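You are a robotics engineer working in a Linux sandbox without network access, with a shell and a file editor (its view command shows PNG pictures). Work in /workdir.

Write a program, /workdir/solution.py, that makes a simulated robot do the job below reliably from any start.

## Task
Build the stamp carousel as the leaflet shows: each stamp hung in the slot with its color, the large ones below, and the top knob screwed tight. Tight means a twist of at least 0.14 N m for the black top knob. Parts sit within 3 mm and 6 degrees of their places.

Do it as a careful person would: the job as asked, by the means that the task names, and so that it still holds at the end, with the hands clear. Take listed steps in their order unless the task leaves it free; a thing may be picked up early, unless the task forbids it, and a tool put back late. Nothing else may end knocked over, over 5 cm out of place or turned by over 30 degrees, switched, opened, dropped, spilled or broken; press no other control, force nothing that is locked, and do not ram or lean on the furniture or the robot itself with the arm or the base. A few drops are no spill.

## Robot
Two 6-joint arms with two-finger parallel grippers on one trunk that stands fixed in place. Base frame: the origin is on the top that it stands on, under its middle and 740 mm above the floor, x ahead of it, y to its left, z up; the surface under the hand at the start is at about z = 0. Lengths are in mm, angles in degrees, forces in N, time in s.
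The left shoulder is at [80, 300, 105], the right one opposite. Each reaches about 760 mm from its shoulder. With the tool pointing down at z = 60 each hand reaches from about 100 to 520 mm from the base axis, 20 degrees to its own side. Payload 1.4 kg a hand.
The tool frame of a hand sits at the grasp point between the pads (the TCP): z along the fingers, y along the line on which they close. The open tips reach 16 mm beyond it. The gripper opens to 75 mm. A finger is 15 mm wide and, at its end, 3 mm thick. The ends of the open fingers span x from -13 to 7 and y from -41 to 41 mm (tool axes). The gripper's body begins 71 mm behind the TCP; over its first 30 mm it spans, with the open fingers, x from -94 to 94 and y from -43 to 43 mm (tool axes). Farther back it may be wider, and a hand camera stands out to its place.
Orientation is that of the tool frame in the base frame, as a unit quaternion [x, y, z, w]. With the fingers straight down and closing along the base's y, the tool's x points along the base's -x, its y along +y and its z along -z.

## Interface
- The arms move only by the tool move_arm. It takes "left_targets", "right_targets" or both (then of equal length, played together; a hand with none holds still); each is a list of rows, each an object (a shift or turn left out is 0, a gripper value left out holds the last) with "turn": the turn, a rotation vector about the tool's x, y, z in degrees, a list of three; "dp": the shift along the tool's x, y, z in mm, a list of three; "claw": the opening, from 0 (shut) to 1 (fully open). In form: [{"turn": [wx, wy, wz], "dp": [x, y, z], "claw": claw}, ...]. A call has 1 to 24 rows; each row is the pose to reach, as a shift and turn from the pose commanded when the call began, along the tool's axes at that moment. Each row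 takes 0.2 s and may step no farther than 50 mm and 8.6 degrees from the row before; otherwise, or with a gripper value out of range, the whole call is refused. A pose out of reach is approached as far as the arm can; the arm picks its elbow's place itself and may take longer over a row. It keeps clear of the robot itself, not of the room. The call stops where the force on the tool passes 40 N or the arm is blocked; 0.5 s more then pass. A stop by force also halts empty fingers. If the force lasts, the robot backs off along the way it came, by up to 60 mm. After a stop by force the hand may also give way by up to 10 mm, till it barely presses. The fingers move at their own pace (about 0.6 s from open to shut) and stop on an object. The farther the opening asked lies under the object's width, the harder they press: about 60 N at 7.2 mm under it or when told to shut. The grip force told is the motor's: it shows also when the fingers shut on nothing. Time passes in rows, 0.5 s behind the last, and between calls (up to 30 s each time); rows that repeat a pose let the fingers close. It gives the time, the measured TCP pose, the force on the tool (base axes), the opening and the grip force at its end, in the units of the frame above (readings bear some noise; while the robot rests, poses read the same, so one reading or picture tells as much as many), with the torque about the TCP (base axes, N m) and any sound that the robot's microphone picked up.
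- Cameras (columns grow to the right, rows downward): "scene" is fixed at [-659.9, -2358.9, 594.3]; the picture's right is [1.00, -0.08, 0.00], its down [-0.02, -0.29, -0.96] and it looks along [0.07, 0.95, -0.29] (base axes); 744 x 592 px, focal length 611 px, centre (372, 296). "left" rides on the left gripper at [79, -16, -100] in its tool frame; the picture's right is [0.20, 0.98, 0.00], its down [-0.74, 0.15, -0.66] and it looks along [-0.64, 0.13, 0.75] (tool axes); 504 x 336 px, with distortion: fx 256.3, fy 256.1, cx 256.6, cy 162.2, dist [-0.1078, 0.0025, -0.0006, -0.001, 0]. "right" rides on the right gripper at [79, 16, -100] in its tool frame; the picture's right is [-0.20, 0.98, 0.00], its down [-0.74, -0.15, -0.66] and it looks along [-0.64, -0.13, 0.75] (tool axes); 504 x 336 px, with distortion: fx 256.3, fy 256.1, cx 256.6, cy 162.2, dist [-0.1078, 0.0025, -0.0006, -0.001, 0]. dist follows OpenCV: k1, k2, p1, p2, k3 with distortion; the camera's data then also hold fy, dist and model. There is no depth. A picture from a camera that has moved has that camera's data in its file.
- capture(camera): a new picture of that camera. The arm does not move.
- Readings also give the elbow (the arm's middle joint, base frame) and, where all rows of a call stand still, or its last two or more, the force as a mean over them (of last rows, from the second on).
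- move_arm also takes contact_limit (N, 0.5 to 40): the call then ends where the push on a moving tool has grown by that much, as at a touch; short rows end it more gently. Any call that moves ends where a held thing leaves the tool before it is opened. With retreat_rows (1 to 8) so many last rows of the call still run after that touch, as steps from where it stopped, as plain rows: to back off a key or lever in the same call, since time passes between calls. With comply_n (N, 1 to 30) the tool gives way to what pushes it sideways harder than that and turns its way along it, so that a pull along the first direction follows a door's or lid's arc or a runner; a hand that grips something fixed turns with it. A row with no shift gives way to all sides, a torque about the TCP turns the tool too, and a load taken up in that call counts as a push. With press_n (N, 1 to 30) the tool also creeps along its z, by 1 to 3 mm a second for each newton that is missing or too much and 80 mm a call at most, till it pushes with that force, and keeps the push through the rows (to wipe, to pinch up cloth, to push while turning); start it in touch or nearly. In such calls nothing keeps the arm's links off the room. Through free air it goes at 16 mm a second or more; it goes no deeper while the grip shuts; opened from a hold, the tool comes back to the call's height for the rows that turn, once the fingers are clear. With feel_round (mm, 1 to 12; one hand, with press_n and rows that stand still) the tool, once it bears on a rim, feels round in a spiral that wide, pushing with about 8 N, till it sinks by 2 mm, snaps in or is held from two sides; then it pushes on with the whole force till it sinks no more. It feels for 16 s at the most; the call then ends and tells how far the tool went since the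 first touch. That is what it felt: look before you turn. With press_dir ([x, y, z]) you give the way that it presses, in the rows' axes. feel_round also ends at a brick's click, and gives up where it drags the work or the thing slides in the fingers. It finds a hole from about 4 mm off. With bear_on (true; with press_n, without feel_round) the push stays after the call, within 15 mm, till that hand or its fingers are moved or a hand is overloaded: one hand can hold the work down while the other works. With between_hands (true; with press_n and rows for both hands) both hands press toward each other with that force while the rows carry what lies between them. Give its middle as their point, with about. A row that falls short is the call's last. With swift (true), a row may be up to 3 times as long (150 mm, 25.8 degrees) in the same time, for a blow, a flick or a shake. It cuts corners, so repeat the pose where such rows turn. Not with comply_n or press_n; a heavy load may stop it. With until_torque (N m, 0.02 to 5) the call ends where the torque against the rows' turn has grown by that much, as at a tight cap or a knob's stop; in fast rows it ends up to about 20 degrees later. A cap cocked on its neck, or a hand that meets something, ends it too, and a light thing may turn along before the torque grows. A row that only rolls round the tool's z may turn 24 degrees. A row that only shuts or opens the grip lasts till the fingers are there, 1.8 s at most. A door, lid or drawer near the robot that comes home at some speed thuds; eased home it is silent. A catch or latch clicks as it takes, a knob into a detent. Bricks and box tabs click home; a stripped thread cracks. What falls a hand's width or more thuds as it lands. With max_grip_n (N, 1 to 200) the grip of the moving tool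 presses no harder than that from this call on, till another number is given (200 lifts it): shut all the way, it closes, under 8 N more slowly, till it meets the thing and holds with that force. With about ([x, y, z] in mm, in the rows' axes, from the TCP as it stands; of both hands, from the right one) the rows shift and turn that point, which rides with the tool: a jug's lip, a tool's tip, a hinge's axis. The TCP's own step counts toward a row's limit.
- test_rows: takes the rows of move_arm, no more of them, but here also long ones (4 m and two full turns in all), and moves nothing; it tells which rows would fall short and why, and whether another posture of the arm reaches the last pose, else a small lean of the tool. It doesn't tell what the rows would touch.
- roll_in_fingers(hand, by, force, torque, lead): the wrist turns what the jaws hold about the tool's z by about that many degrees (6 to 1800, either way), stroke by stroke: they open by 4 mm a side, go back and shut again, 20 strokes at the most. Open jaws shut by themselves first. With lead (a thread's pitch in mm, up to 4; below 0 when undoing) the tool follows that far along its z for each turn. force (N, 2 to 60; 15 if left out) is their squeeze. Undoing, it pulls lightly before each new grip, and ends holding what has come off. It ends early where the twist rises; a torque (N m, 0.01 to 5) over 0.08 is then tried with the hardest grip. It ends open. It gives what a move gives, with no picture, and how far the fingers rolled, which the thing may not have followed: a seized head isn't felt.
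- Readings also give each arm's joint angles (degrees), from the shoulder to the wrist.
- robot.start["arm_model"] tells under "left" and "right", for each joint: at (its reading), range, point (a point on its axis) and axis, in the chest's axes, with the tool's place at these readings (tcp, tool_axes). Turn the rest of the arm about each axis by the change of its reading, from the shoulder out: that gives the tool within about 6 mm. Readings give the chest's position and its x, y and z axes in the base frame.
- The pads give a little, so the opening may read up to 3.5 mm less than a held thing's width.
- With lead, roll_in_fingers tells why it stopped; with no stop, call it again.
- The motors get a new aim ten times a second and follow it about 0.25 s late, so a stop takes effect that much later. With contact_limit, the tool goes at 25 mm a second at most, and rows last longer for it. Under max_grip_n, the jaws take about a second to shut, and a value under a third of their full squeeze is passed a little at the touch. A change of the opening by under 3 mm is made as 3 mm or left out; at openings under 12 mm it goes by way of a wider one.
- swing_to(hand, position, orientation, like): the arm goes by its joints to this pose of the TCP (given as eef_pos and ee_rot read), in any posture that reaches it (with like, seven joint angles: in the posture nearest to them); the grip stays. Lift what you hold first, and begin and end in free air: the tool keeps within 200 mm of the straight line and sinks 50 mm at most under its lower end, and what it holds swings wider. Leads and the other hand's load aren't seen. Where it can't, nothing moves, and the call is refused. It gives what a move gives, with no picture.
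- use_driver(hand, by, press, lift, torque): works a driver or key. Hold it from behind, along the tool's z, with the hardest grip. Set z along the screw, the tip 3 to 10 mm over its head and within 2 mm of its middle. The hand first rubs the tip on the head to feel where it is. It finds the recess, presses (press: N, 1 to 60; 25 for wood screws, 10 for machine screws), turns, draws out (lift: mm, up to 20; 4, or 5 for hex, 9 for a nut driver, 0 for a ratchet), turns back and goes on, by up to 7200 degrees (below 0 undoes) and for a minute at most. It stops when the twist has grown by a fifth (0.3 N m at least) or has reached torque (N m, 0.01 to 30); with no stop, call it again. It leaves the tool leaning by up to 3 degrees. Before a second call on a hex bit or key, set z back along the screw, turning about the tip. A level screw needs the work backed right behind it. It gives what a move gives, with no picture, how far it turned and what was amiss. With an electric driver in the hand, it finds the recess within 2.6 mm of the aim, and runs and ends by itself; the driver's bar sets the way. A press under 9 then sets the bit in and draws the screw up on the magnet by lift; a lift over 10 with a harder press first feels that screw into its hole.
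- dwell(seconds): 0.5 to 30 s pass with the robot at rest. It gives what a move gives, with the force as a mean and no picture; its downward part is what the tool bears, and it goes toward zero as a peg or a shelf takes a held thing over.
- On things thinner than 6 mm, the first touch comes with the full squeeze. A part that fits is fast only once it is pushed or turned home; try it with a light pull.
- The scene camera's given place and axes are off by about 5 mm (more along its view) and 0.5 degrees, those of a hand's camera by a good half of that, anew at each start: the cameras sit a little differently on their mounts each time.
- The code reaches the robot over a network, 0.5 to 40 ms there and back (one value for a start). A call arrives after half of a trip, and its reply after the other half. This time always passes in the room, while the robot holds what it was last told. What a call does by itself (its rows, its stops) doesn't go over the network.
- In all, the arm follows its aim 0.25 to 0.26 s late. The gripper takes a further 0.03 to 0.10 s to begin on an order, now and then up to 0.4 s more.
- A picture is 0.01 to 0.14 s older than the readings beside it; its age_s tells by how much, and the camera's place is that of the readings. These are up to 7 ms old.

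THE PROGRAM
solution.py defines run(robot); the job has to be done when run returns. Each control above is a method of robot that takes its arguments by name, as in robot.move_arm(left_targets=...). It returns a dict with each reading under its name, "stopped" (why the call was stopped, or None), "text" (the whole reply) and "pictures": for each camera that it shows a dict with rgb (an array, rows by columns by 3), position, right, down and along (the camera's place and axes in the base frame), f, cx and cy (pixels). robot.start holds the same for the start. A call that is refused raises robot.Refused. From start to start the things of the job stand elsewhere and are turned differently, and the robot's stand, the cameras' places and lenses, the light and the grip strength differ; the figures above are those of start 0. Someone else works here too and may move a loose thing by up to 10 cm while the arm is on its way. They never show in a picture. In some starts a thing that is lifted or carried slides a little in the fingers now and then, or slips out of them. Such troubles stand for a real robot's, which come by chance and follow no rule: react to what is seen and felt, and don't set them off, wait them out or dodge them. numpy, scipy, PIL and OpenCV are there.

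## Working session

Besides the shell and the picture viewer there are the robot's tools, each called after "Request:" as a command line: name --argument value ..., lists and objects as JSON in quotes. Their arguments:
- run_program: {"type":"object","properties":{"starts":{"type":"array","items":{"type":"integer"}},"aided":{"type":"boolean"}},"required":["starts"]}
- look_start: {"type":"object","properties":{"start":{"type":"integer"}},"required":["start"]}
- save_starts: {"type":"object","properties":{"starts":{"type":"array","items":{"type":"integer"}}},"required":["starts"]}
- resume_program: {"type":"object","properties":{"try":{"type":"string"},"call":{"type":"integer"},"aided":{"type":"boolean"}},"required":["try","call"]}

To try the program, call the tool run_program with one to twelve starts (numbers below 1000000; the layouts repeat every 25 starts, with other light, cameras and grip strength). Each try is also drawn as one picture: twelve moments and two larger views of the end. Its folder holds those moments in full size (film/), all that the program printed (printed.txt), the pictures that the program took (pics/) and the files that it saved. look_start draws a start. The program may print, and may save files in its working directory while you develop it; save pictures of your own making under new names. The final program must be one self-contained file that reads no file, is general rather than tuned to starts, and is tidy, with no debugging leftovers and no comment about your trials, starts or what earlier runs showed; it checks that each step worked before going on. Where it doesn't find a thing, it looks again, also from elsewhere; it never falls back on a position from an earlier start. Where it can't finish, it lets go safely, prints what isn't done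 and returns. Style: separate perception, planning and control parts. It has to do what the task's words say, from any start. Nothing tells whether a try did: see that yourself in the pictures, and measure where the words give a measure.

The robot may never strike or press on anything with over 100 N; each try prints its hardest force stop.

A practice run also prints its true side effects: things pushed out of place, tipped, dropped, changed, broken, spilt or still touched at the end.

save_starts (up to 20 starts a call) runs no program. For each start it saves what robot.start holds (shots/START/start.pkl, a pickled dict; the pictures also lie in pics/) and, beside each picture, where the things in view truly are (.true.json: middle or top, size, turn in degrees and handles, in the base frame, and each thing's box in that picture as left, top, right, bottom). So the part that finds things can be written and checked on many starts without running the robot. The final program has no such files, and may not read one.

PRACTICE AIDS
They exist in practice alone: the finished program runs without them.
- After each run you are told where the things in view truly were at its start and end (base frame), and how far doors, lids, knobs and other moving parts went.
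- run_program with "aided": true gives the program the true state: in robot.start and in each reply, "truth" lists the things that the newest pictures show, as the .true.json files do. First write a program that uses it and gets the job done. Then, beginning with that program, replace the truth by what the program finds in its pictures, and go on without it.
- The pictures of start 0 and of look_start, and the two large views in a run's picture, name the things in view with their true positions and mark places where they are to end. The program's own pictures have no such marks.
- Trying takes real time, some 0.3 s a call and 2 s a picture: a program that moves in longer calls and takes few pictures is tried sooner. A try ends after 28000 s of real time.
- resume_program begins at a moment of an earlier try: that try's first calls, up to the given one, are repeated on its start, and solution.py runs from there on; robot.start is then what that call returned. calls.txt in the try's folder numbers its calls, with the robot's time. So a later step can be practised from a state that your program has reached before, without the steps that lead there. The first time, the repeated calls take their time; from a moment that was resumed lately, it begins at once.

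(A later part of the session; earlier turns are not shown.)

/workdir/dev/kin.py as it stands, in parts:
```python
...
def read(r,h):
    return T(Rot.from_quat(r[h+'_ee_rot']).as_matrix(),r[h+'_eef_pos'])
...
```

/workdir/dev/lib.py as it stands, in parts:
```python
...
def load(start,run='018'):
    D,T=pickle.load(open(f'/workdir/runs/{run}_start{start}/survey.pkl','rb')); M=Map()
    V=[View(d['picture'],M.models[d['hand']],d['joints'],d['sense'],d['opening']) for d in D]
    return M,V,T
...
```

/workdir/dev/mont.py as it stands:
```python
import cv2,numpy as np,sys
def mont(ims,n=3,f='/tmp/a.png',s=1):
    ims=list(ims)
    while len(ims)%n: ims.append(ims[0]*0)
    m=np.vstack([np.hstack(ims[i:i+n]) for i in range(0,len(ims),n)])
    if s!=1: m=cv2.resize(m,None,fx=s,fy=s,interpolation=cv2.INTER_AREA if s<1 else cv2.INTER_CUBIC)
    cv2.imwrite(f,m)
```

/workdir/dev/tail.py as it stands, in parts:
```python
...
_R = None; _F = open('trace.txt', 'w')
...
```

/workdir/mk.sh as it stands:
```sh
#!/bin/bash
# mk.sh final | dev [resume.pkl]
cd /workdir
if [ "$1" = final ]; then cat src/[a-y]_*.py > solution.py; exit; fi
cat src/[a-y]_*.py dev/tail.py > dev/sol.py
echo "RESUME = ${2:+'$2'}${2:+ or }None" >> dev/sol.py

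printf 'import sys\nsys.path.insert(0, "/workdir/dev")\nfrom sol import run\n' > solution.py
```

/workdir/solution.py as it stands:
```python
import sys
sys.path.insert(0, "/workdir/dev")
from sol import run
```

```bash
cd /workdir; cat src/m_job.py; cat dev/tail.py
```

```text
# ======================================================================================
# The job
# ======================================================================================

class Unfinished(Exception):
    """The job cannot go on."""


class Job(Fitter):
    LOOSE_KINDS = [kind for kind in SHAPES if kind not in WHEELS and kind != "foot"]

    def __init__(self, robot):
        super().__init__(robot)
        self.lenses = {hand: self.look(arm, robot.start) for hand, arm in self.arms.items()}

    @property
    def stretch(self):
        """The range of y in which the kit may lie."""
        return self.scene.pose[1, 3] + np.array([-450, 560]) if self.scene.one("foot") else (-700, 1100)

    def raise_hands(self):
        for arm in self.arms.values():
            arm.synchronize()
            place = arm.pose[:3, 3]
            arm.slide(tool_pose([*place[:2], 265], heading(place - arm.model.base[:3, 3]), 33), speed=25, end="roughly")

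    def look_round(self, views):
        """Adds pictures of the whole table from above, and finds the wheels and the foot on the way."""
        points = table_grid((20, 545), (-700, 1100), 26).reshape(-1, 3) + 20 * UP
        reach = {hand: np.linalg.norm(points - arm_base(hand)[:3, 3], axis=1) for hand in SIDES}
        needs = {hand: np.where(points[:, 1] * side > -60, 2.5, 1.0) * (reach[hand] > 70) * (reach[hand] < 740)
                 for hand, side in SIDES.items()}
        for hand in list(SIDES) * 3:
            arm, need, (low, high) = self.arms[hand], needs[hand], self.stretch
            need *= (points[:, 1] > low) & (points[:, 1] < high)
            wheels = [wheel.centre for wheel in self.scene.parts if wheel.kind in WHEELS and wheel.resting]
            if hand not in self.planner.hands:
                need += sum(4.0 * (np.linalg.norm(points - wheel, axis=1) < 90) for wheel in wheels)
            space, new = self.planner.space(hand, floor=POST_TOP + 7), []
            chosen, needs[hand] = choose_lookouts(space, self.lenses[hand], points, need, 6)
            for joints in chosen:
                with suppress(Trouble):
                    if arm.opening > 2 * SHUT:
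                        arm.grip(SHUT)
                    self.travel(arm, arm.model.tool(joints), "roughly")
                    new.append(self.look(arm))
            views += new
            self.scene.find_wheels(new)
            self.scene.discover(views, ["foot"], self.stretch, 0.66)

    def find_missing(self, views):
        """Finds the parts in these pictures, with a close look wherever one may be."""
        visited = []
        for attempt in range(9):
            leads = self.scene.discover(views, self.LOOSE_KINDS, self.stretch, 0.7)
            leads = [lead for lead in leads if all(np.linalg.norm(lead - old) > 45 for old in visited)]
            if not self.scene.missing() or not leads:
                break
            visited.append(leads[0])
            for side in range(2):
                with suppress(Trouble):
                    views.append(self.look_closely(leads[0] + 30 * UP))
                    self.scene.review(views[-1])
        self.scene.discover(views, self.LOOSE_KINDS, self.stretch, 0.58)

    def survey(self, views):
        for attempt in range(2):
            self.look_round(views)
            if self.scene.one("foot"):
                self.find_missing(views)
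            if not self.scene.missing():
                break
        if not all(self.scene.one(kind) for kind in ("foot", *WHEELS)):
            raise Unfinished("the foot and both wheels were not all found")
        self.scene.read_colors(views)

    def begin(self):
        views = list(self.lenses.values())
        self.scene.find_wheels(views)
        self.raise_hands()
        self.survey(views)

    def read_label(self, stamp):
        stamp.inspected += 1
        view = self.look_closely(stamp.pose[:3, 3] + 12 * UP, stamp.pose[:3, 1])
        self.confirm(view, stamp)

    def search(self, part):
        """Looks for a lost part around the place where it was last known."""
        centre, views = part.pose[:3, 3] * [1, 1, 0] + 20 * UP, []
        for shift in [np.zeros(3)] * 2 + list(circle(110, count=5)):
            with suppress(Trouble):
                views.append(self.look_closely(centre + shift))
                self.scene.review(views[-1])
                if self.scene.refind(views[-2:], part, 130 + np.linalg.norm(shift), 0.66):
                    return
        self.look_round(views)
        if not self.scene.refind(views, part, 500, 0.66):
            part.abandoned = True
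            raise Trouble(f"the {part} was not found")

    def advance(self, parts, plan):
        """Does the next thing that one of these parts needs; plan chooses among those on the table."""
        for held in filter(None, map(self.scene.held_by, self.arms.values())):
            step = plan([held]) if held in parts else Step(np.inf)
            return self.perform(step if step.cost < np.inf else self.planner.clear_away([held]))
        for part in parts:
            if part.lost:
                return self.search(part)
            if part.lying:
                parts, plan = [part], self.planner.clear_away
                break
            if not part.resting:
                return self.perform(self.planner.reseat(part)) if part.kind in STAMPS else self.inspect(part)
            if part.kind in STAMPS and part.label < 0.6 and part.inspected < 3:
                return self.read_label(part)
        step = plan(parts)
        if step.cost == np.inf:
            step = self.planner.make_way(parts[0])
            parts[0].abandoned = step.cost == np.inf
        return self.perform(step)

    def perform(self, step):
        if step.cost == np.inf:
            raise Trouble("no hand can do the next step")
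        {"take": self.take, "table": self.leave, "post": self.thread, "slot": self.hang, "turn": self.turn}[step.action](step)

    def persist(self, pending, act, patience):
        """Acts on the parts that pending lists until there are none, and tries again after trouble."""
        troubles = 0
        for attempt in range(5 * patience):
            parts = [part for part in pending() if not part.abandoned]
            if not parts or troubles > patience:
                return
            try:
                act(parts)
            except Trouble as trouble:
                print(f"Trying again: {trouble}.")
                troubles += 1
                self.planner.shun()
                for arm in self.arms.values():
                    self.notice_loss(arm)

    def make_room(self):
        """Moves what stands too near the post, before the large wheel comes over it."""
        def pending():
            return [part for part in self.scene.parts if not part.fitted and part.kind != "large wheel"
                    and (not part.resting or self.planner.in_the_way(part))]

        self.persist(pending, lambda parts: self.advance(parts[:1], self.planner.clear_away), 8)

    def fit(self, kind, plan):
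        def pending():
            return [part for part in self.scene.all_of(kind) if not part.fitted]

        self.persist(pending, lambda parts: self.advance(parts, plan), 6 + 2 * COUNTS[kind])
        if kind in self.scene.missing():
            self.survey([])
        for part in pending():
            part.abandoned = False
        self.persist(pending, lambda parts: self.advance(parts, plan), 8)
        if kind in SEATS and (pending() or kind in self.scene.missing()):
            raise Unfinished(f"the {kind} could not be fitted")

    def build(self):
        self.begin()
        for kind in SEATS:
            if kind == "large wheel":
                self.make_room()
            self.fit(kind, self.planner.thread)
            if kind in CARRIES:
                self.fit(CARRIES[kind], self.planner.hang)
        knob = self.scene.one("knob")
        self.persist(lambda: [knob] * (not knob.tight),
                     lambda parts: self.tighten(knob) if knob.fitted else self.advance(parts, self.planner.thread), 6)

    def finish(self):
        """Puts down what is still held, clears the hands, and tells what is not done."""
        for arm in self.arms.values():
            self.persist(lambda: [part for part in [self.scene.held_by(arm)] if part],
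                         lambda parts: self.leave(self.planner.clear_away(parts)), 3)
        for arm in self.arms.values():
            with suppress(Trouble):
                self.park(arm)
        undone = [f"{part} not fitted" for part in self.scene.parts if not part.fitted]
        undone += [f"{kind} not found" for kind in self.scene.missing()]
        undone += ["knob not tight"] * (not any(part.tight for part in self.scene.parts))
        print("Not done: " + ", ".join(undone) + "." if undone else "The carousel is built and its knob is tight.")


def run(robot):
    job = Job(robot)
    try:
        job.build()
    except (Unfinished, Trouble) as reason:
        print(f"Stopping: {reason}.")
    job.finish()


# ---- development tail ----
import pickle as _pk, time as _tm, os as _os, sys as _sys
np.set_printoptions(precision=1, suppress=True, linewidth=170)
class _Rec:
    def __init__(s, robot): s._r = robot; s.start = robot.start; s.Refused = robot.Refused; s.n = 0; s.pics = 0; s.clock = 0; s.truth = {}; s.pairs = {}
    def __getattr__(s, n):
        if n.startswith('__'): raise AttributeError(n)
        def f(**k):
            r = getattr(s._r, n)(**k); s.n += 1; s.pics += n == 'capture'; s.clock = r.get('clock', s.clock)
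            now = {t['name']: t for t in r.get('truth') or []}; s.truth.update(now)
            for name, t in now.items():
                w = now.get(name.split()[0] + ' stamp wheel')
                if w and name.endswith('stamp'): s.pairs[name] = (t, w)
            if r.get('stopped'): _log('   STOP', r['stopped'][:150])
            snd = {x: r[x] for x in r if 'sound' in x or 'heard' in x}
            if snd: _log('   SOUND', snd)
            return r
        return f
    def __getstate__(s): return {}
_R = None; _F = open('trace.txt', 'w')
def _log(*a): print(f'[{_R.n} p{_R.pics} {_R.clock:.0f}s]', *a, file=_F, flush=True)
def _wrap(cls, name, pre=None, post=None):
    f = getattr(cls, name)
    def g(s, *a, **k):
        if pre: pre(s, *a, **k)
        r = f(s, *a, **k)
        if post: post(r, s, *a, **k)
        return r
    setattr(cls, name, g)
def _tilt(g): return np.arctan2(-g[2, 0], -g[2, 2]) / RAD
def _state(job):
    lenses, job.lenses = job.lenses, {h: copy.copy(v) for h, v in job.lenses.items()}
    for v in job.lenses.values(): v.rgb = v.light = None
    _os.makedirs('st', exist_ok=True); _pk.dump(job, open(f'st/{_R.n}.pkl', 'wb')); job.lenses = lenses
_wrap(Job, 'advance', lambda s, *a: _state(s)); _wrap(Job, 'tighten', lambda s, *a: _state(s))
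_wrap(Job, 'perform', lambda s, st: _log(st.action.upper(), st.hand, st.part, f'cost {st.cost:.1f}', '' if st.grasp is None else f'tilt {_tilt(st.grasp):.0f} way {st.way} ang {st.angle}', '' if st.pose is None else st.pose[:3, 3]))
_wrap(Job, 'look_round', None, lambda r, s, v: _log('round', len(v), s.planner.hands, [(str(p), p.pose[:2, 3]) for p in s.scene.parts]))
_wrap(Job, 'look_closely', lambda s, p, f=None: _log('  close look', p))
_wrap(Job, 'survey', None, lambda r, s, v: _log('SURVEY', *[f'{p}{p.pose[:2, 3].round()}{yaw_of(p.pose):.0f}/{p.label:.1f}' for p in s.scene.parts], s.scene.missing()))
for _n in ('read_label', 'search', 'inspect'): _wrap(Job, _n, lambda s, p, _n=_n: _log(_n.upper(), p))
_wrap(Job, 'close_on', None, lambda r, s, a, p, pose: _log('  width', a.opening))
_wrap(Job, 'look_at_slot', None, lambda r, s, a, p, o: _log('  slot', r))
_wrap(Job, 'is_caught', lambda s, a, p: _log('  tapped in', p.pose[:3, 3] - s.scene.pose[:3, 3]), lambda r, s, a, p: _log('  caught', r, p.pose[:3, 3] - s.scene.pose[:3, 3]))
_wrap(Job, 'screw', None, lambda r, s, a, k, *x: _log('  screw', r, k.pose[:3, 3] - s.scene.pose[:3, 3], a.torque))
_wrap(Job, 'twist_harder', None, lambda r, s, a, k, idle: _log('  twist', r, idle))
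_wrap(Job, 'release', lambda s, a, o: _log('  release at', s.scene.held_by(a).pose[:3, 3] - s.scene.pose[:3, 3]))
_wrap(Planner, 'shun', lambda s: _sys.exc_info()[1] and _log('  TROUBLE', _sys.exc_info()[1]))
_fits = []
_fs = fit_shape
def fit_shape(*a, **k):
    r = _fs(*a, **k); _fits.append(r); del _fits[:-20]; return r
def _best(): return f'sup {max((f.support for f in _fits), default=0):.2f} n {_fits[-1].samples if _fits else 0} x{len(_fits)}'
def _held(s, v, p, *a): _fits.clear(); s._o = p.place.offset
_wrap(Scene, 'measure_held', _held, lambda r, s, v, p, *a: _log('  held', r, _best(), to_twist(inverse(s._o) @ p.place.offset), f'label {p.label:.1f}', _err(p)))
_wrap(Scene, 'measure', lambda *a: _fits.clear(), lambda r, s, v, p: _log('  seen', _best(), r is not None and to_twist(inverse(p.pose) @ r), f'label {p.label:.1f}'))
_wrap(Scene, 'measure_wheel', _held, lambda r, s, v, p: _log('  wheel', r, _best(), p.place.offset[:3, 3], f'yaw {yaw_of(p.pose):.1f} lean {lean_of(p.pose):.1f}'))
_wrap(Scene, 'measure_hung', lambda *a: _fits.clear(), lambda r, s, v, p: _log('  hung', r and round(r, 2), _best(), s.miss_of(p), _hungerr(s, p)))
_wrap(Scene, 'measure_threaded', lambda *a: _fits.clear(), lambda r, s, v, p: _log('  threaded', r, _best(), p.place.offset[:3, 3]))
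_wrap(Scene, 'refind', lambda s, v, p, *a: setattr(s, '_p', p.pose), lambda r, s, v, p, *a: _log('  refind', p, a, r, (p.pose - s._p)[:2, 3], f'{wrap(yaw_of(p.pose) - yaw_of(s._p)):.0f} label {p.label:.1f} lean {lean_of(p.pose):.0f}', (_true(p) or {}).get('tilt')))
_wrap(Scene, 'discover', None, lambda r, s, v, kinds, st, least: len(kinds) > 1 and _log('  discover', len(v), least, s.missing(), [x[:2].round() for x in r[:3]]))
def _true(p):
    n = {'large wheel': 'large stamp wheel', 'small wheel': 'small stamp wheel'}.get(p.kind, str(p))
    return _R.truth.get(n) or next((t for k, t in _R.truth.items() if all(w in k for w in str(p).split())), None)
def _slid(r, a, *poses, speed=10, end='rest'):
    if VERBOSE:
        job = _JOB[0]; p = job.scene.held_by(a)
        _log('     slide', end, 'miss', (a.pose - poses[-1])[:3, 3], 'part', p and (p.pose - job.scene.pose)[:3, 3], 'strain', a.strain)
_wrap(Arm, 'slide', None, _slid)
_JOB = []
_wrap(Job, "build", lambda s: _JOB.append(s))
def _halt(s, *a):
    if UNTIL and _R.n > UNTIL: raise SystemExit
_wrap(Job, 'advance', _halt)
VERBOSE = _os.path.exists('/workdir/dev/VERBOSE'); UNTIL = int(open('/workdir/dev/UNTIL').read()) if _os.path.exists('/workdir/dev/UNTIL') else 0
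def _err(p):
    t = _true(p)
    return f"yawerr {wrap(yaw_of(p.pose) - t['yaw']):.0f} lean {lean_of(p.pose):.0f}/{t['tilt']}" if t and p.kind in STAMPS else ''
def _hungerr(s, p):
    t, w = _true(p), _true(s.wheel_for(p))
    if not (t and w): return ''
    d = np.subtract(t['centre'], w['centre']); n = WHEELS[s.wheel_for(p).kind]
    return f"TRUE yaw {wrap(t['yaw'] - 90 - w['yaw'], 360 / n[1]):.0f} out {np.hypot(*d[:2]) - n[0] + SEAT_INSET:.1f}"
_REC = []
_DROPS = open('/workdir/dev/DROP').read().split(',') if _os.path.exists('/workdir/dev/DROP') else []
def _drop(r, s, st):
    k = next((d for d in _DROPS if d.strip() in str(st.part)), None)
    if k and lean_of(st.pose) < 45:
        _DROPS.remove(k); a = s.arms[st.hand]; rng = np.random.default_rng(_R.n)
        try: a.slide(a.pose @ frame(rot(0, rng.uniform(-20, 20)) @ rot(1, rng.choice([-15, 20]))))
        except Trouble: pass
        _log('DROP', st.part); s.release(a, 50); raise Trouble('dropped')
_wrap(Job, 'take', None, _drop)
def _verdict(job):
    T = dict(_R.truth); T.update({t['name']: t for t in _R.capture(camera='scene').get('truth') or []}); out = []
    if not T: return
    base = T['large stamp wheel']['centre']
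    for n, z in (('long wooden sleeve', 50.5), ('large stamp wheel', 98), ('short wooden sleeve', 135.5), ('small stamp wheel', 173), ('brass collar', 192), ('black top knob', 211.5)):
        if n not in T: out.append('?' + n); continue
        d = np.subtract(T[n]['centre'], [*base[:2], z])
        if np.linalg.norm(d) > 2.5: out.append(f'!{n} {d}')
    for p in job.scene.parts:
        if p.kind in STAMPS:
            if str(p) not in _R.pairs: out.append('?' + str(p)); continue
            t, tw = _R.pairs[str(p)]; n = WHEELS[job.scene.wheel_for(p).kind]
            d = np.subtract(t['centre'], tw['centre']); a = heading(d) - tw['yaw']; a -= wrap(a, 360 / n[1])
            y = wrap(t['yaw'] - 90 - tw['yaw'] - a); o = np.hypot(*d[:2]) - n[0] + SEAT_INSET
            out.append(('!' + str(p) + ' ' if abs(y) > 6 or abs(o) > 3 else '') + f"{y:.0f}/{o:.1f}/{p.color[:2]}{a % 360 * n[1] / 360:.0f}")
    print('VERDICT', ' '.join(out))
_wrap(Job, 'finish', None, lambda r, s: _verdict(s))
def _look(r, s, arm, reply=None): r.index = _R.pics if reply is None else 0; r.opening = arm.opening; r.truth = dict(_R.truth)
_wrap(Hands, 'look', None, _look)
def _record(name):
    def pre(s, v, p, *a):
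        kept, s.map.sightings = s.map.sightings, []
        shapes = [q.shape for q in s.parts]
        for q in s.parts: q.shape = None
        with open('rec.pkl', 'ab') as f: _pk.dump((name, v.index, v.model.hand, v.joints, v.sense, v.opening, s, s.parts.index(p), bool(a and a[0]), v.truth), f)
        s.map.sightings = kept
        for q, sh in zip(s.parts, shapes): q.shape = sh
    _wrap(Scene, name, pre)
for _n in ('measure_held', 'measure_wheel', 'measure_hung', 'measure', 'measure_threaded'): _record(_n)
_run = run
def run(robot):
    global _R
    _R = _Rec(robot); t0 = _tm.time()
    try:
        if RESUME:
            job = _pk.load(open(RESUME, 'rb')); job.robot = _R; _R.n = int(_os.path.basename(RESUME)[:-4])
            for a in job.arms.values(): a.robot = _R
            job.__dict__.setdefault('active', None); job.planner.__dict__.setdefault('wanted', None); _JOB.append(job)
            Job.begin = lambda s: None
            if not job.scene.one('large wheel').resting: Job.make_room = lambda s: None
            try: job.build()
            except (Unfinished, Trouble) as reason: print(f"Stopping: {reason}.")
            job.finish()
        else: _run(_R)
    except SystemExit: pass
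    except Exception:
        import traceback; open('crash.txt', 'w').write(traceback.format_exc()); print('CRASH', *traceback.format_exc().splitlines()[-4:])
    finally: print(f'calls {_R.n} pics {_R.pics} clock {_R.clock:.0f} real {_tm.time() - t0:.0f} cpu {_tm.process_time():.0f}')
```

```bash
cd /workdir; ls runs | tail -20; cat dev/s1.py dev/h6.py dev/lib.py
```

```text
023_start6
024_start6
025_start1
025_start11
025_start22
025_start7
026_start1
026_start11
026_start22
026_start7
027_start22
028_start11
029_start11
030_start200
030_start207
031_start7
032_start202
032_start203
032_start206
032_start207
import re, sys, glob, collections
import numpy as np
for d in [x for r in sys.argv[1:] for x in sorted(glob.glob(f'/workdir/runs/{r}_*'))]:
    ev = collections.defaultdict(list); cur = None
    for l in open(d + '/trace.txt'):
        m = re.search(r'\] (TAKE|SLOT|TURN|TABLE|POST) (\w+) (\w+ \w+ stamp)?.*tilt (-?\d+) way \d ang (-?[\d.]+)', l)
        if m: cur = m.group(3); act = m.group(1); ev[cur].append(f'| {act[:2]}{m.group(2)[0]}' + (f' t{m.group(4)}' if act != 'TAKE' else '') + (f' a{m.group(5)}' if act == 'TURN' else '')); continue
        if not cur: continue
        if m := re.search(r'held (\w+).* n (\d+).*yawerr (-?\d+)', l): ev[cur].append(f'e{m.group(3)}' + ('?' if m.group(1) == 'False' else ''))
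        elif m := re.search(r'slot \[(.*)\]', l): v = np.array(m.group(1).split(), float); ev[cur].append(f's{v[5]:.0f}') if abs(v[1]) < 15 else 0
        elif m := re.search(r'hung .*n (\d+) x\d+ \[(.*)\] TRUE yaw (-?\d+) out (-?[\d.]+)', l): v = np.array(m.group(2).split(), float); ev[cur].append(f'H[{m.group(3)} {m.group(4)}/{-v[1]:.1f}]')
    print(d)
    for k, v in ev.items():
        if k: print(f'{k[:10]:10}', ' '.join(v))
from lib import *
import lib, collections
def close_shape(kind, G):
    hl, hw, hr, hb = STAMPS[kind]; hl += G['dl']; hw += G['dw']
    handle = [turned("handle", (7.5, G['top']), (NECK, 21))] + SHAPES[kind].solids[2:]
    solids = [Solid(box((-hl + G['in'], hl - G['in']), (-hw + G['in'], hw - G['in']), (0, G['rub'])), "rubber"), Solid(box((-hl, hl), (-hw, hw), (G['rub'], G['top'])), "wood")] + handle
    x, z = np.linspace(-1, 1, int(hl)) * (hl - 2.5), np.linspace(G['lb'] + 1.5, G['lt'] - 1.5, 6)
    def mark(xs, ys, zs, out, facing, paint):
        p = box(xs, ys, zs); return Mark(p, np.tile(out, (len(p), 1)).astype(float), np.tile(facing, (len(p), 1)).astype(float), paint)
    f = [0, -1, 0]; yl = [-hw - G['lo']]
    marks = [mark(x, yl, [G['lt']], UP, f, 'label'), mark(x, yl, [G['lb']], -UP, f, 'label'), mark([hl - G['le']], yl, z, [1, 0, 0], f, 'label'), mark([G['le'] - hl], yl, z, [-1, 0, 0], f, 'label')]
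    if G['edges']:
        y = np.linspace(-1, 1, int(hw)) * (hw - 2)
        marks += [mark(x, [hw], [G['te']], UP, [0, 1, 0], 'edge'), mark([hl], y, [G['te']], UP, [1, 0, 0], 'edge'), mark([-hl], y, [G['te']], UP, [-1, 0, 0], 'edge')]
    return Shape(solids, marks, hb + 8)
_outline = lib.outline
NEAR = [2.2]
def outline2(view, shape, pose, spacing=2.0):
    line = _outline(view, shape, pose, spacing); lab = line.paints == 'label'
    if not lab.any(): return line
    d = line.pixels[:, None] - line.pixels[lab]
    close = (np.linalg.norm(d, axis=2) < NEAR[0] + 0.6) & (abs(line.normals @ line.normals[lab].T) > 0.7)
    return line.only(lab | ~close.any(1))
lib.outline = outline2
DATA = []
for r in records('0[23][0-9]_*', ['measure_held']):
    S, p = r['S'], r['part']
    if p.kind not in STAMPS or not r['flag'] or r['run'].split('/')[-1][:3] < '026': continue
    t, w = true_of(r['truth'], p), true_of(r['truth'], S.wheel_for(p))
    if not (t and w): continue
    n = WHEELS[S.wheel_for(p).kind]; d = np.subtract(t['centre'], w['centre']); o = np.hypot(*d[:2]) - n[0] + SEAT_INSET
    if not 28 < o < 45 or abs(d[2]) > 25: continue
    try: v = r['view']()
    except Exception: continue
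    if not S.measure_wheel(v, S.wheel_for(p)): continue
    DATA.append((r, v, p.place.offset.copy(), wrap(t['yaw'] - 90 - w['yaw'], 360 / n[1]), o, t['tilt']))
G0 = dict(dl=0, dw=0, top=14.6, rub=2.4, lt=13.0, lb=3.1, le=1.0, lo=0.1, te=14.3, edges=1); G0['in'] = 0.6
def evaluate(G, show=True):
    res = []; cls = collections.defaultdict(list)
    for r, v, offset, yaw, o, tilt in DATA:
        S, p = r['S'], r['part']; p.place.offset = offset.copy(); p.label = 50; w = S.wheel_for(p)
        base = hung_shape(w.kind, SLOT_MOUTH, neck_play(w.kind))
        if G: c = close_shape(p.kind, G); shape = Shape(c.solids + base.solids[-1:], c.marks, c.middle)
        else: shape = base
        ok = S.measure_held(v, p, shape); miss = S.miss_of(p); pose = inverse(v.model.mount) @ p.place.offset
        line = lib.outline(v, shape, pose); off, con = find_edges(v, line, 2)
        eye = heading(inverse(pose)[:3, 3]); cen = apply(inverse(w.pose) @ p.pose, [[0, 0, 30]])[0]
        res.append((p.kind[0] == 'l', wrap(miss[5] - yaw), np.mean((abs(off) < .8) & (con > 5)), eye, len(off), np.hypot(*cen[:2]) - WHEELS[w.kind][0] + SEAT_INSET - o, lean_of(p.pose) - tilt))
        for pt, paint, of, co in zip(line.points, line.paints, off, con):
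            if co > 8: cls[p.kind[0], paint, round(pt[2]) if paint != 'handle' and min(abs(pt[2] - z) for z in (0, G['rub'], G['top'], G['lt'], G['lb'], G['te'])) < .01 else -1].append(of) if G else 0
    res = np.array(res)
    for big in (1, 0):
        x = res[res[:, 0] == big]; print('  LS'[2 + 1 - big], len(x), f'yaw mean {x[:,1].mean():.2f} rms {np.sqrt(np.mean(x[:,1]**2)):.2f} max {abs(x[:,1]).max():.1f} sup {x[:,2].mean():.2f} min {x[:,2].min():.2f} out {x[:,5].mean():.1f} sd {x[:,5].std():.2f} lean sd {x[:,6].std():.1f}', end=' |')
    print()
    if show and G: print({k: (len(v), round(float(np.median(v)), 2)) for k, v in sorted(cls.items())})
    return res
if __name__ == '__main__':
    evaluate(None); evaluate(G0); evaluate({**G0, 'edges': 0}, 0)
import glob,pickle,os,sys
import numpy as np
np.set_printoptions(precision=2,suppress=True,linewidth=170)
for _f in sorted(glob.glob('/workdir/src/[a-y]_*.py')): exec(compile(open(_f).read(),_f,'exec'))
from mont import mont
def draw(view,items,box=None,s=4,flip=True):
    im=np.clip((view.rgb[...,::-1]/255)**.8*255,0,255).astype(np.uint8)
    if box is None: x0,y0,w,h=0,0,504,336
    else: x0,y0,w,h=[int(b) for b in box]
    im=cv2.warpAffine(im,np.array([[s,0,-x0*s],[0,s,-y0*s]],float),(int(w*s),int(h*s)),flags=cv2.INTER_CUBIC)
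    for shape,pose,col in items:
        for p in outline(view,shape,pose).pixels:
            cv2.circle(im,tuple(np.rint((p-[x0,y0])*s*16).astype(int)),16 if s>2 else 6,col,-1,cv2.LINE_AA,4)
    return cv2.rotate(im,cv2.ROTATE_180) if flip else im
def around(view,shape,pose,size=330,pad=10):
    p=np.concatenate([view.project(apply(pose,s.points)) for s in shape.solids+shape.marks]); c=(p.min(0)+p.max(0))/2; w=int((p.max(0)-p.min(0)).max()+2*pad)
    return cv2.resize(draw(view,[(shape,pose,(255,255,0))],(c[0]-w/2,c[1]-w/2,w,w),size/w),(size,size))
def load(start,run='018'):
    D,T=pickle.load(open(f'/workdir/runs/{run}_start{start}/survey.pkl','rb')); M=Map()
    V=[View(d['picture'],M.models[d['hand']],d['joints'],d['sense'],d['opening']) for d in D]
    return M,V,T
def sheet(ims,cols,name='/tmp/a.png'):
    ims=list(ims)
    while len(ims)%cols: ims.append(np.zeros_like(ims[0]))
    cv2.imwrite(name,np.vstack([np.hstack(ims[i:i+cols]) for i in range(0,len(ims),cols)]))
class _Rec: pass
sys.modules['sol']=sys.modules[__name__]
def picture(run,index):
    import json
    fs=[f for f in sorted(glob.glob(run+'/pics/*.png'),key=lambda f:int(f.split('/')[-1].split('_')[0])) if not f.split('/')[-1].startswith('000')]
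    f=fs[index-1]; d=json.load(open(f[:-3]+'json')); d['rgb']=cv2.imread(f)[...,::-1]; return d
def records(pattern,names=None):
    for run in sorted(glob.glob(f'/workdir/runs/{pattern}')):
        if not os.path.exists(run+'/rec.pkl'): continue
        f=open(run+'/rec.pkl','rb')
        while True:
            try: name,index,hand,joints,sense,opening,S,k,flag,truth=pickle.load(f)
            except EOFError: break
            if names and name not in names: continue
            for q in S.parts: q.shape=SHAPES[q.kind]
            yield dict(run=run,name=name,index=index,S=S,part=S.parts[k],flag=flag,truth=truth,view=lambda a=(run,index),b=(S.map.models[hand],joints,sense,opening):View(picture(*a),*b))
def true_of(T,p):
    n={'large wheel':'large stamp wheel','small wheel':'small stamp wheel'}.get(p.kind,str(p))
    return T.get(n) or next((t for k,t in T.items() if all(w in k for w in str(p).split())),None)
```

```bash
cd /workdir; cat dev/h2.py; python3 dev/h2.py runs/032_start202 runs/032_start206 2>&1 | cut -c1-260 | head -40; cat runs/032_start203/crash.txt; tail -12 runs/032_start203/trace.txt | cut -c1-300
```

```text
from lib import *
import collections
for run in sys.argv[1:]:
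    ser = collections.defaultdict(list); last = {}
    for r in records(run):
        T = r['truth']
        for n, t in T.items():
            if not n.endswith('stamp'): continue
            w = T.get(n.split()[0] + ' stamp wheel')
            if not w or w['centre'][2] < 90: continue
            R = WHEELS[n.split()[0] + ' wheel']; d = np.subtract(t['centre'], w['centre']); o = np.hypot(*d[:2]) - R[0] + 18
            a = wrap(heading(d) - w['yaw'], 360 / R[1])
            if abs(o) > 7 or abs(d[2] + 21) > 4.5 or abs(a) > 3: continue
            ser[n].append((r['index'], wrap(t['yaw'] - 90 - w['yaw'], 360 / R[1]), o, w['tilt']))
    print(run)
    for n, s in ser.items():
        s = np.array(s); parts = np.array_split(s, 9)
        print(f'{n[:10]:10}', ' '.join(f'{p[0,0]:.0f}:{np.median(p[:,1]):.0f}/{np.median(p[:,2]):.1f}' for p in parts if len(p)))
runs/032_start202
runs/032_start206
Traceback (most recent call last):
  File "/workdir/dev/sol.py", line 2627, in run
    else: _run(_R)
          ~~~~^^^^
  File "/workdir/dev/sol.py", line 2486, in run
    job.build()
    ~~~~~~~~~^^
  File "/workdir/dev/sol.py", line 2517, in g
    r = f(s, *a, **k)
  File "/workdir/dev/sol.py", line 2458, in build
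    self.begin()
    ~~~~~~~~~~^^
  File "/workdir/dev/sol.py", line 2373, in begin
    self.survey(views)
    ~~~~~~~~~~~^^^^^^^
  File "/workdir/dev/sol.py", line 2517, in g
    r = f(s, *a, **k)
  File "/workdir/dev/sol.py", line 2362, in survey
    self.find_missing(views)
    ~~~~~~~~~~~~~~~~~^^^^^^^
  File "/workdir/dev/sol.py", line 2355, in find_missing
    self.scene.review(views[-1])
    ~~~~~~~~~~~~~~~~~^^^^^^^^^^^
  File "/workdir/dev/sol.py", line 1052, in review
    self.refind([view], part, 125, 0.7)
    ~~~~~~~~~~~^^^^^^^^^^^^^^^^^^^^^^^^
  File "/workdir/dev/sol.py", line 2517, in g
    r = f(s, *a, **k)
  File "/workdir/dev/sol.py", line 1068, in refind
    found = [(fit.support, Place(self.by_dots(view, part, view.pose @ fit.pose))) for view, fit in fits if fit]
                                 ~~~~~~~~~~~~^^^^^^^^^^^^^^^^^^^^^^^^^^^^^^^^^^
  File "/workdir/dev/sol.py", line 1057, in by_dots
    slots = len(wheel.dots)
TypeError: object of type 'NoneType' has no len()
[84 p29 160s]   discover 31 0.7 ['large stamp', 'small stamp'] [array([114., -47.]), array([ 315., -172.]), array([219., 434.])]
[84 p29 160s]   close look [114.  -46.7  30. ]
[88 p30 182s]   close look [114.  -46.7  30. ]
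[91 p31 185s]   discover 33 0.7 ['large stamp', 'small stamp'] [array([218., 435.]), array([122., 467.]), array([291., 558.])]
[91 p31 185s]   close look [218.  434.7  30. ]
[96 p32 198s]   close look [218.  434.7  30. ]
[99 p33 201s]   discover 35 0.7 ['large stamp', 'small stamp'] [array([193., 325.]), array([120., 471.]), array([292., 558.])]
[99 p33 201s]   close look [193.  324.7  30. ]
[105 p34 216s]   close look [193.  324.7  30. ]
[108 p35 218s]   discover 37 0.7 ['large stamp', 'small stamp'] [array([118., 471.]), array([292., 558.]), array([ 314., -169.])]
[108 p35 218s]   close look [118.  470.7  30. ]
[114 p36 234s]   close look [118.  470.7  30. ]
```

```bash
cd /workdir/dev; python3 h2.py 032_start202 032_start206 2>&1 | cut -c1-200; head -14 ../runs/032_start203/trace.txt | cut -c1-330; python3 -c "
import json,glob
for t in json.load(open(glob.glob('/workdir/shots/3/pics/*scene.true.json')[0])) if glob.glob('/workdir/shots/3/pics/*scene.true.json') else []: print(t)
" | cut -c1-200 | head -30; ls ../shots/3 ../shots/3/pics
```

```text
032_start202
large gree 64:-1/-1.1 77:-1/-1.2 90:0/0.7 101:2/-0.2 117:2/-0.2 131:1/0.5 143:1/0.5 156:2/0.6 174:1/0.0
large teal 69:1/-0.1 82:-0/-0.3 93:-1/-0.6 105:0/0.5 122:0/0.5 133:-1/0.5 145:-1/0.5 157:0/0.6 175:0/0.7
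large pink 74:-2/-1.1 86:-2/0.2 98:-1/0.5 108:-1/0.5 124:-1/0.5 136:-1/0.5 147:-1/0.6 158:-1/0.6 176:-1/0.7
large yell 79:0/-0.2 90:4/-0.2 101:5/-0.2 114:5/-0.2 128:5/-0.2 138:5/-0.2 149:5/-0.1 159:5/-0.1 177:5/-0.7
large oran 84:-1/-0.1 94:-2/-0.9 104:-2/-0.5 119:-2/-0.5 130:-2/-0.5 141:-2/-0.5 150:-1/-0.4 161:-1/-0.4 178:-2/0.6
large red  92:2/0.0 101:2/0.5 111:2/0.5 124:2/0.5 134:2/-0.2 143:2/-0.2 152:3/-0.1 164:2/-0.1 180:2/0.7
large blue 100:1/-0.5 108:1/-0.5 122:1/-0.5 131:1/-0.5 140:1/-0.5 148:1/-0.5 156:1/-0.4 167:1/-0.4 181:1/-0.3
large purp 108:3/-0.4 120:3/-0.4 128:2/-0.4 136:2/-0.4 143:2/-0.4 151:3/-0.3 158:3/-0.3 171:3/-0.3 183:3/-0.1
small red  124:-1/-0.6 130:-1/-1.0 137:-1/-1.2 143:0/-0.8 151:1/-0.7 157:0/-0.4 165:0/-0.4 175:0/-0.0 185:1/-0.0
small gree 129:2/-1.7 136:2/-0.9 142:2/-0.3 148:1/-0.4 153:3/-0.1 159:2/0.4 168:2/0.4 177:3/1.2 186:3/0.8
small oran 142:2/-1.3 146:2/-1.1 151:4/-0.8 156:4/-1.0 160:4/0.0 167:4/0.0 174:3/0.0 181:3/-1.0 188:4/0.0
small blac 150:2/-1.0 153:4/-1.2 157:4/-0.4 161:4/-0.4 167:4/-0.4 173:4/-0.4 179:4/-1.2 185:4/-0.9 190:5/-0.9
032_start206
large oran 71:1/1.7 84:1/1.5 97:1/2.1 109:0/2.5 127:0/2.5 142:0/2.5 154:1/2.1 171:1/2.1 188:0/2.5
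large teal 76:-4/-0.6 88:-4/0.5 100:-4/0.4 112:-4/0.4 131:-4/0.4 144:-4/1.0 155:-4/1.0 172:-4/1.0 189:-4/0.7
large purp 81:0/-0.2 92:0/-0.3 104:-1/-0.2 116:-1/-0.1 134:-1/-0.1 145:-1/-0.6 157:-1/-0.6 173:-1/-0.6 189:-1/-0.6
large pink 86:-3/-0.8 97:-3/-0.3 107:-3/-0.1 122:-3/-0.1 137:-3/-0.1 147:-3/-0.6 160:-3/-0.6 175:-3/-0.6 190:-4/0.3
large yell 94:0/-0.4 104:-1/-0.2 115:-1/0.4 132:-1/0.4 143:-1/0.1 152:-1/0.1 164:-1/0.1 177:-1/0.1 192:-1/-0.5
large red  99:-1/-0.7 108:-2/-0.6 121:-2/-0.6 135:-2/-0.1 145:-2/0.1 154:-2/0.1 166:-2/0.1 178:-2/0.1 193:-2/-0.5
large gree 104:-2/-0.6 114:-2/-0.2 129:-2/-0.2 139:-2/-0.2 148:-2/-0.6 158:-2/-0.6 169:-2/-0.6 180:-2/-0.6 194:-2/-0.2
large blue 112:-2/-0.6 125:-2/-0.6 136:-2/-0.1 144:-2/-0.1 152:-2/-0.1 162:-2/-0.1 172:-2/-0.1 182:-2/-0.1 195:-3/-0.2
small oran 135:-1/-1.0 142:-0/-0.5 147:0/-1.8 154:0/-1.0 163:0/0.3 171:0/0.3 178:0/-0.4 188:0/-0.4 198:0/-0.3
small blue 140:0/-1.2 146:2/-0.3 152:2/-1.1 159:2/-1.1 166:1/-1.8 175:0/-1.8 181:0/-1.8 190:0/-1.8 199:1/-2.4
small blac 145:6/-1.7 149:7/0.2 155:7/0.2 163:7/0.9 170:7/0.9 177:7/0.6 184:7/0.6 192:7/0.9 200:7/0.9
small red  164:1/-0.8 169:1/-0.8 175:1/-0.9 178:2/-1.0 183:2/-1.0 188:1/-1.0 193:1/-1.0 198:1/-1.0 203:1/-1.7
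small gree 178:0/-0.3 181:0/-0.3 185:0/-0.3 189:0/-0.5 193:0/-1.6 196:1/-1.6 199:0/-0.8 202:0/-0.8 205:0/-0.8
[84 p29 160s] round 31 ['left', 'right'] [('large wheel', array([437.4, 370.9])), ('small wheel', array([419.5, -33.4])), ('foot', array([343.6, 131.3]))]
[84 p29 160s]   discover 31 0.7 ['large stamp', 'small stamp'] [array([114., -47.]), array([ 315., -172.]), array([219., 434.])]
[84 p29 160s]   close look [114.  -46.7  30. ]
[88 p30 182s]   close look [114.  -46.7  30. ]
[91 p31 185s]   discover 33 0.7 ['large stamp', 'small stamp'] [array([218., 435.]), array([122., 467.]), array([291., 558.])]
[91 p31 185s]   close look [218.  434.7  30. ]
[96 p32 198s]   close look [218.  434.7  30. ]
[99 p33 201s]   discover 35 0.7 ['large stamp', 'small stamp'] [array([193., 325.]), array([120., 471.]), array([292., 558.])]
[99 p33 201s]   close look [193.  324.7  30. ]
[105 p34 216s]   close look [193.  324.7  30. ]
[108 p35 218s]   discover 37 0.7 ['large stamp', 'small stamp'] [array([118., 471.]), array([292., 558.]), array([ 314., -169.])]
[108 p35 218s]   close look [118.  470.7  30. ]
[114 p36 234s]   close look [118.  470.7  30. ]
time_s
things
../shots/3:
pics
start.pkl

../shots/3/pics:
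000_left.json
000_left.png
000_left.true.json
000_right.json
000_right.png
000_right.true.json
000_scene.json
000_scene.png
000_scene.true.json
```

```bash
cd /workdir; python3 -c "
import json,glob
T={}
for f in glob.glob('shots/3/pics/*.true.json'):
  for t in json.load(open(f))['things']: T[t['name']]=t
for t in T.values(): print(t['name'], t.get('centre'), t.get('yaw'))
"; ls runs/032_start203 runs/032_start203/pics | head -30; sed -n 1,200p dev/mont.py
```

```text
long wooden sleeve [462.0, 149.0, 33.0] 68.0
large stamp wheel [424.0, 380.0, 15.0] -82.0
large red stamp [135.0, 217.0, 32.0] 7.0
large blue stamp [204.0, 440.0, 32.0] 66.0
large yellow stamp [301.0, 26.0, 32.0] -92.0
large purple stamp [105.0, 473.0, 32.0] -73.0
large green stamp [164.0, 152.0, 32.0] 4.0
large pink stamp [274.0, 565.0, 32.0] 101.0
large teal stamp [214.0, 81.0, 32.0] -81.0
large orange stamp [183.0, 330.0, 32.0] 102.0
short wooden sleeve [221.0, 10.0, 23.0] -107.0
small stamp wheel [415.0, -24.0, 15.0] 82.0
small orange stamp [315.0, -164.0, 29.0] 161.0
small green stamp [110.0, -44.0, 29.0] -28.0
small red stamp [150.0, 23.0, 29.0] -152.0
small blue stamp [416.0, -177.0, 29.0] 11.0
runs/032_start203:
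calls.txt
crash.txt
film
film.png
pics
printed.txt
solution.py
trace.txt

runs/032_start203/pics:
000_left.json
000_left.png
000_right.json
000_right.png
000_scene.json
000_scene.png
012_left.json
012_left.png
015_left.json
015_left.png
017_left.json
017_left.png
020_left.json
020_left.png
024_left.json
024_left.png
028_left.json
028_left.png
036_right.json
import cv2,numpy as np,sys
def mont(ims,n=3,f='/tmp/a.png',s=1):
    ims=list(ims)
    while len(ims)%n: ims.append(ims[0]*0)
    m=np.vstack([np.hstack(ims[i:i+n]) for i in range(0,len(ims),n)])
    if s!=1: m=cv2.resize(m,None,fx=s,fy=s,interpolation=cv2.INTER_AREA if s<1 else cv2.INTER_CUBIC)
    cv2.imwrite(f,m)
```

View /workdir/shots/3/pics/000_scene.png

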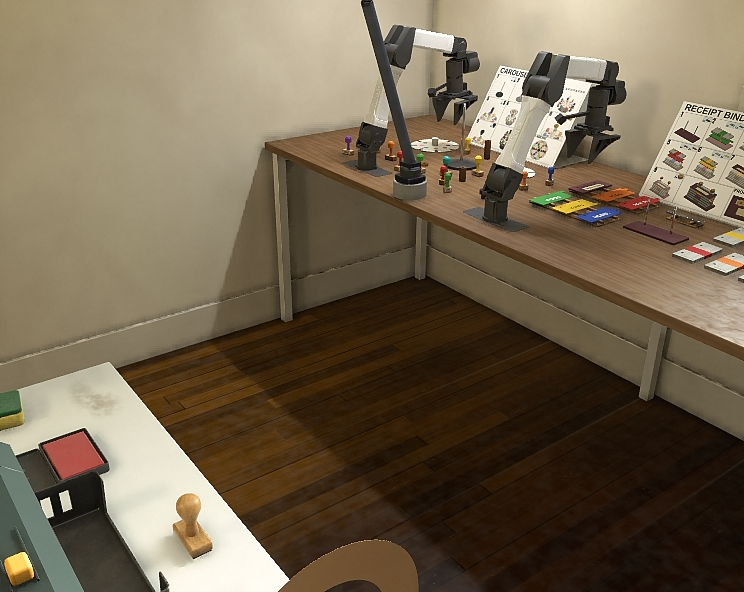

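```bash
cd /workdir; head -c 600 runs/032_start203/calls.txt; cat runs/032_start203/pics/012_left.json | cut -c1-600; cd dev; python3 -c "
from mont import *
import glob
fs=sorted(glob.glob('/workdir/runs/032_start203/pics/*.png'))[3:]
print([f[-13:-4] for f in fs])
mont([cv2.rotate(cv2.imread(f),cv2.ROTATE_180) for f in fs[-9:]],3)"
```

```text
1 1.2 s swing_to
2 3.2 s move_arm
3 3.9 s swing_to
4 5.9 s move_arm
5 7.1 s move_arm
6 7.9 s swing_to
7 10.2 s move_arm
8 10.9 s swing_to
9 14.9 s move_arm
10 14.9 s capture
11 17.9 s move_arm
12 17.9 s capture
13 20.3 s move_arm
14 20.3 s capture
15 23.3 s move_arm
16 23.3 s capture
17 24.5 s move_arm
18 29.8 s move_arm
19 29.9 s capture
20 30.6 s move_arm
21 36.0 s move_arm
22 36.0 s capture
23 38.9 s move_arm
24 42.9 s move_arm
25 43.7 s swing_to
26 45.4 s move_arm
27 50.8 s move_arm
28 50.8 s capture
29 52.6 s move_arm
30 52.6 s capture
31 56.6 s move_arm
32 56.6 s capture
33 60.4 s move_a{"position": [98.4, 11.9, 407.0], "right": [-0.8264, 0.3948, -0.4017], "down": [0.2518, 0.8969, 0.3634], "along": [0.5037, 0.1991, -0.8406], "f": 256.3, "cx": 256.6, "cy": 162.2, "fy": 256.1, "dist": [-0.1078, 0.0025, -0.0006, -0.001, 0], "model": "radial", "age_s": 0.092}
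['/012_left', '/015_left', '/017_left', '/020_left', '/024_left', '/028_left', '036_right', '038_right', '041_right', '043_right', '046_right', '048_right', '/053_left', '/056_left', '/058_left', '/064_left', '/066_left', '/069_left', '076_right', '078_right', '080_right', '083_right', '085_right', '087_right', '/092_left', '/095_left', '/097_left', '/099_left', '106_right', '111_right', '115_right', '/121_left', '/124_left', '131_right', '135_right', '/142_left', '/145_left']
```

View /tmp/a.png

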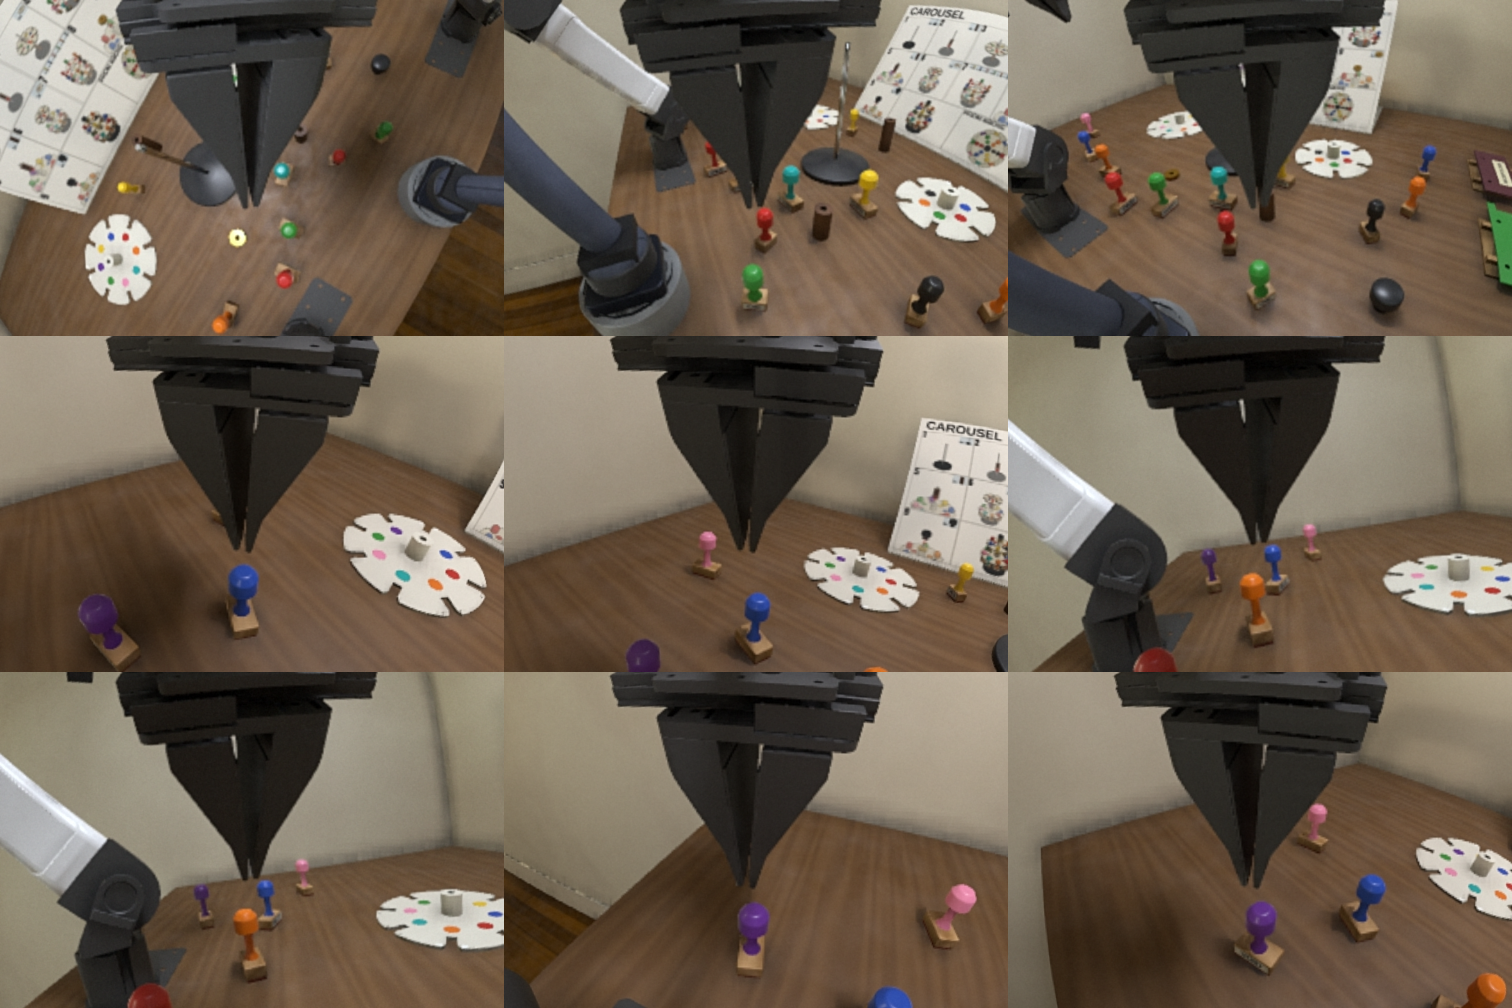

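```bash
cd /workdir; cat dev/ed.py; python3 - <<'E'
s=open('dev/tail.py').read()
s=s.replace("r.opening = arm.opening; r.truth = dict(_R.truth)\n","r.opening = arm.opening; r.truth = dict(_R.truth); _pk.dump((r.index, arm.hand, r.joints, r.sense, r.opening, r.truth), open('views.pkl', 'ab'))\n")
open('dev/tail.py','w').write(s)
E
echo 1 > dev/UNTIL; ./mk.sh dev
```

```text
import glob
def sub(old,new,count=1):
    hits=[f for f in sorted(glob.glob('/workdir/src/*.py'))+['/workdir/dev/tail.py'] if old in open(f).read()]
    n=sum(open(f).read().count(old) for f in hits)
    if n==0 or (count and n!=count): print('!! FAILED',n,repr(old[:70])); return
    for f in hits:
        s=open(f).read(); open(f,'w').write(s.replace(old,new))
```

Request:
run_program --starts '[203]' --aided true

```text
start 203: the program ran to its end; ended at 252 s after 119 calls; force stops 0; side effects: none; picture: runs/033_start203/film.png
truly, at the start (base frame, mm): long wooden sleeve middle [462.0, 149.0, 33.0], turned 68.0 degrees; large stamp wheel middle [424.0, 380.0, 15.0], turned -82.0 degrees; large red stamp middle [135.0, 217.0, 32.0], turned 7.0 degrees; large blue stamp middle [204.0, 440.0, 32.0], turned 66.0 degrees; large yellow stamp middle [301.0, 26.0, 32.0], turned -92.0 degrees; large purple stamp middle [105.0, 473.0, 32.0], turned -73.0 degrees; large green stamp middle [164.0, 152.0, 32.0], turned 4.0 degrees; large pink stamp middle [274.0, 565.0, 32.0], turned 101.0 degrees; large teal stamp middle [214.0, 81.0, 32.0], turned -81.0 degrees; large orange stamp middle [183.0, 330.0, 32.0], turned 102.0 degrees; short wooden sleeve middle [221.0, 10.0, 23.0], turned -107.0 degrees; small stamp wheel middle [415.0, -24.0, 15.0], turned 82.0 degrees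; small orange stamp middle [315.0, -164.0, 29.0], turned 161.0 degrees; small green stamp middle [110.0, -44.0, 29.0], turned -28.0 degrees; small red stamp middle [150.0, 23.0, 29.0], turned -152.0 degrees; small blue stamp middle [416.0, -177.0, 29.0], turned 11.0 degrees
truly, at the end (base frame, mm): long wooden sleeve middle [462.0, 149.0, 33.0], turned 68.0 degrees; large stamp wheel middle [424.0, 380.0, 15.0], turned -82.0 degrees; large red stamp middle [135.0, 217.0, 32.0], turned 7.0 degrees; large blue stamp middle [204.0, 440.0, 32.0], turned 66.0 degrees; large yellow stamp middle [301.0, 26.0, 32.0], turned -92.0 degrees; large purple stamp middle [105.0, 473.0, 32.0], turned -73.0 degrees; large green stamp middle [164.0, 152.0, 32.0], turned 4.0 degrees; large pink stamp middle [274.0, 565.0, 32.0], turned 101.0 degrees; large teal stamp middle [214.0, 81.0, 32.0], turned -81.0 degrees; large orange stamp middle [183.0, 330.0, 32.0], turned 102.0 degrees; short wooden sleeve middle [221.0, 10.0, 23.0], turned -107.0 degrees; small stamp wheel middle [415.0, -24.0, 15.0], turned 82.0 degrees; small black stamp middle [245.0, -122.0, 29.0], turned 37.0 degrees; small orange stamp middle [315.0, -164.0, 29.0], turned 161.0 degrees; small green stamp middle [110.0, -44.0, 29.0], turned -28.0 degrees; small red stamp middle [150.0, 23.0, 29.0], turned -152.0 degrees
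calls 119 pics 38 clock 252 real 110 cpu 42
```

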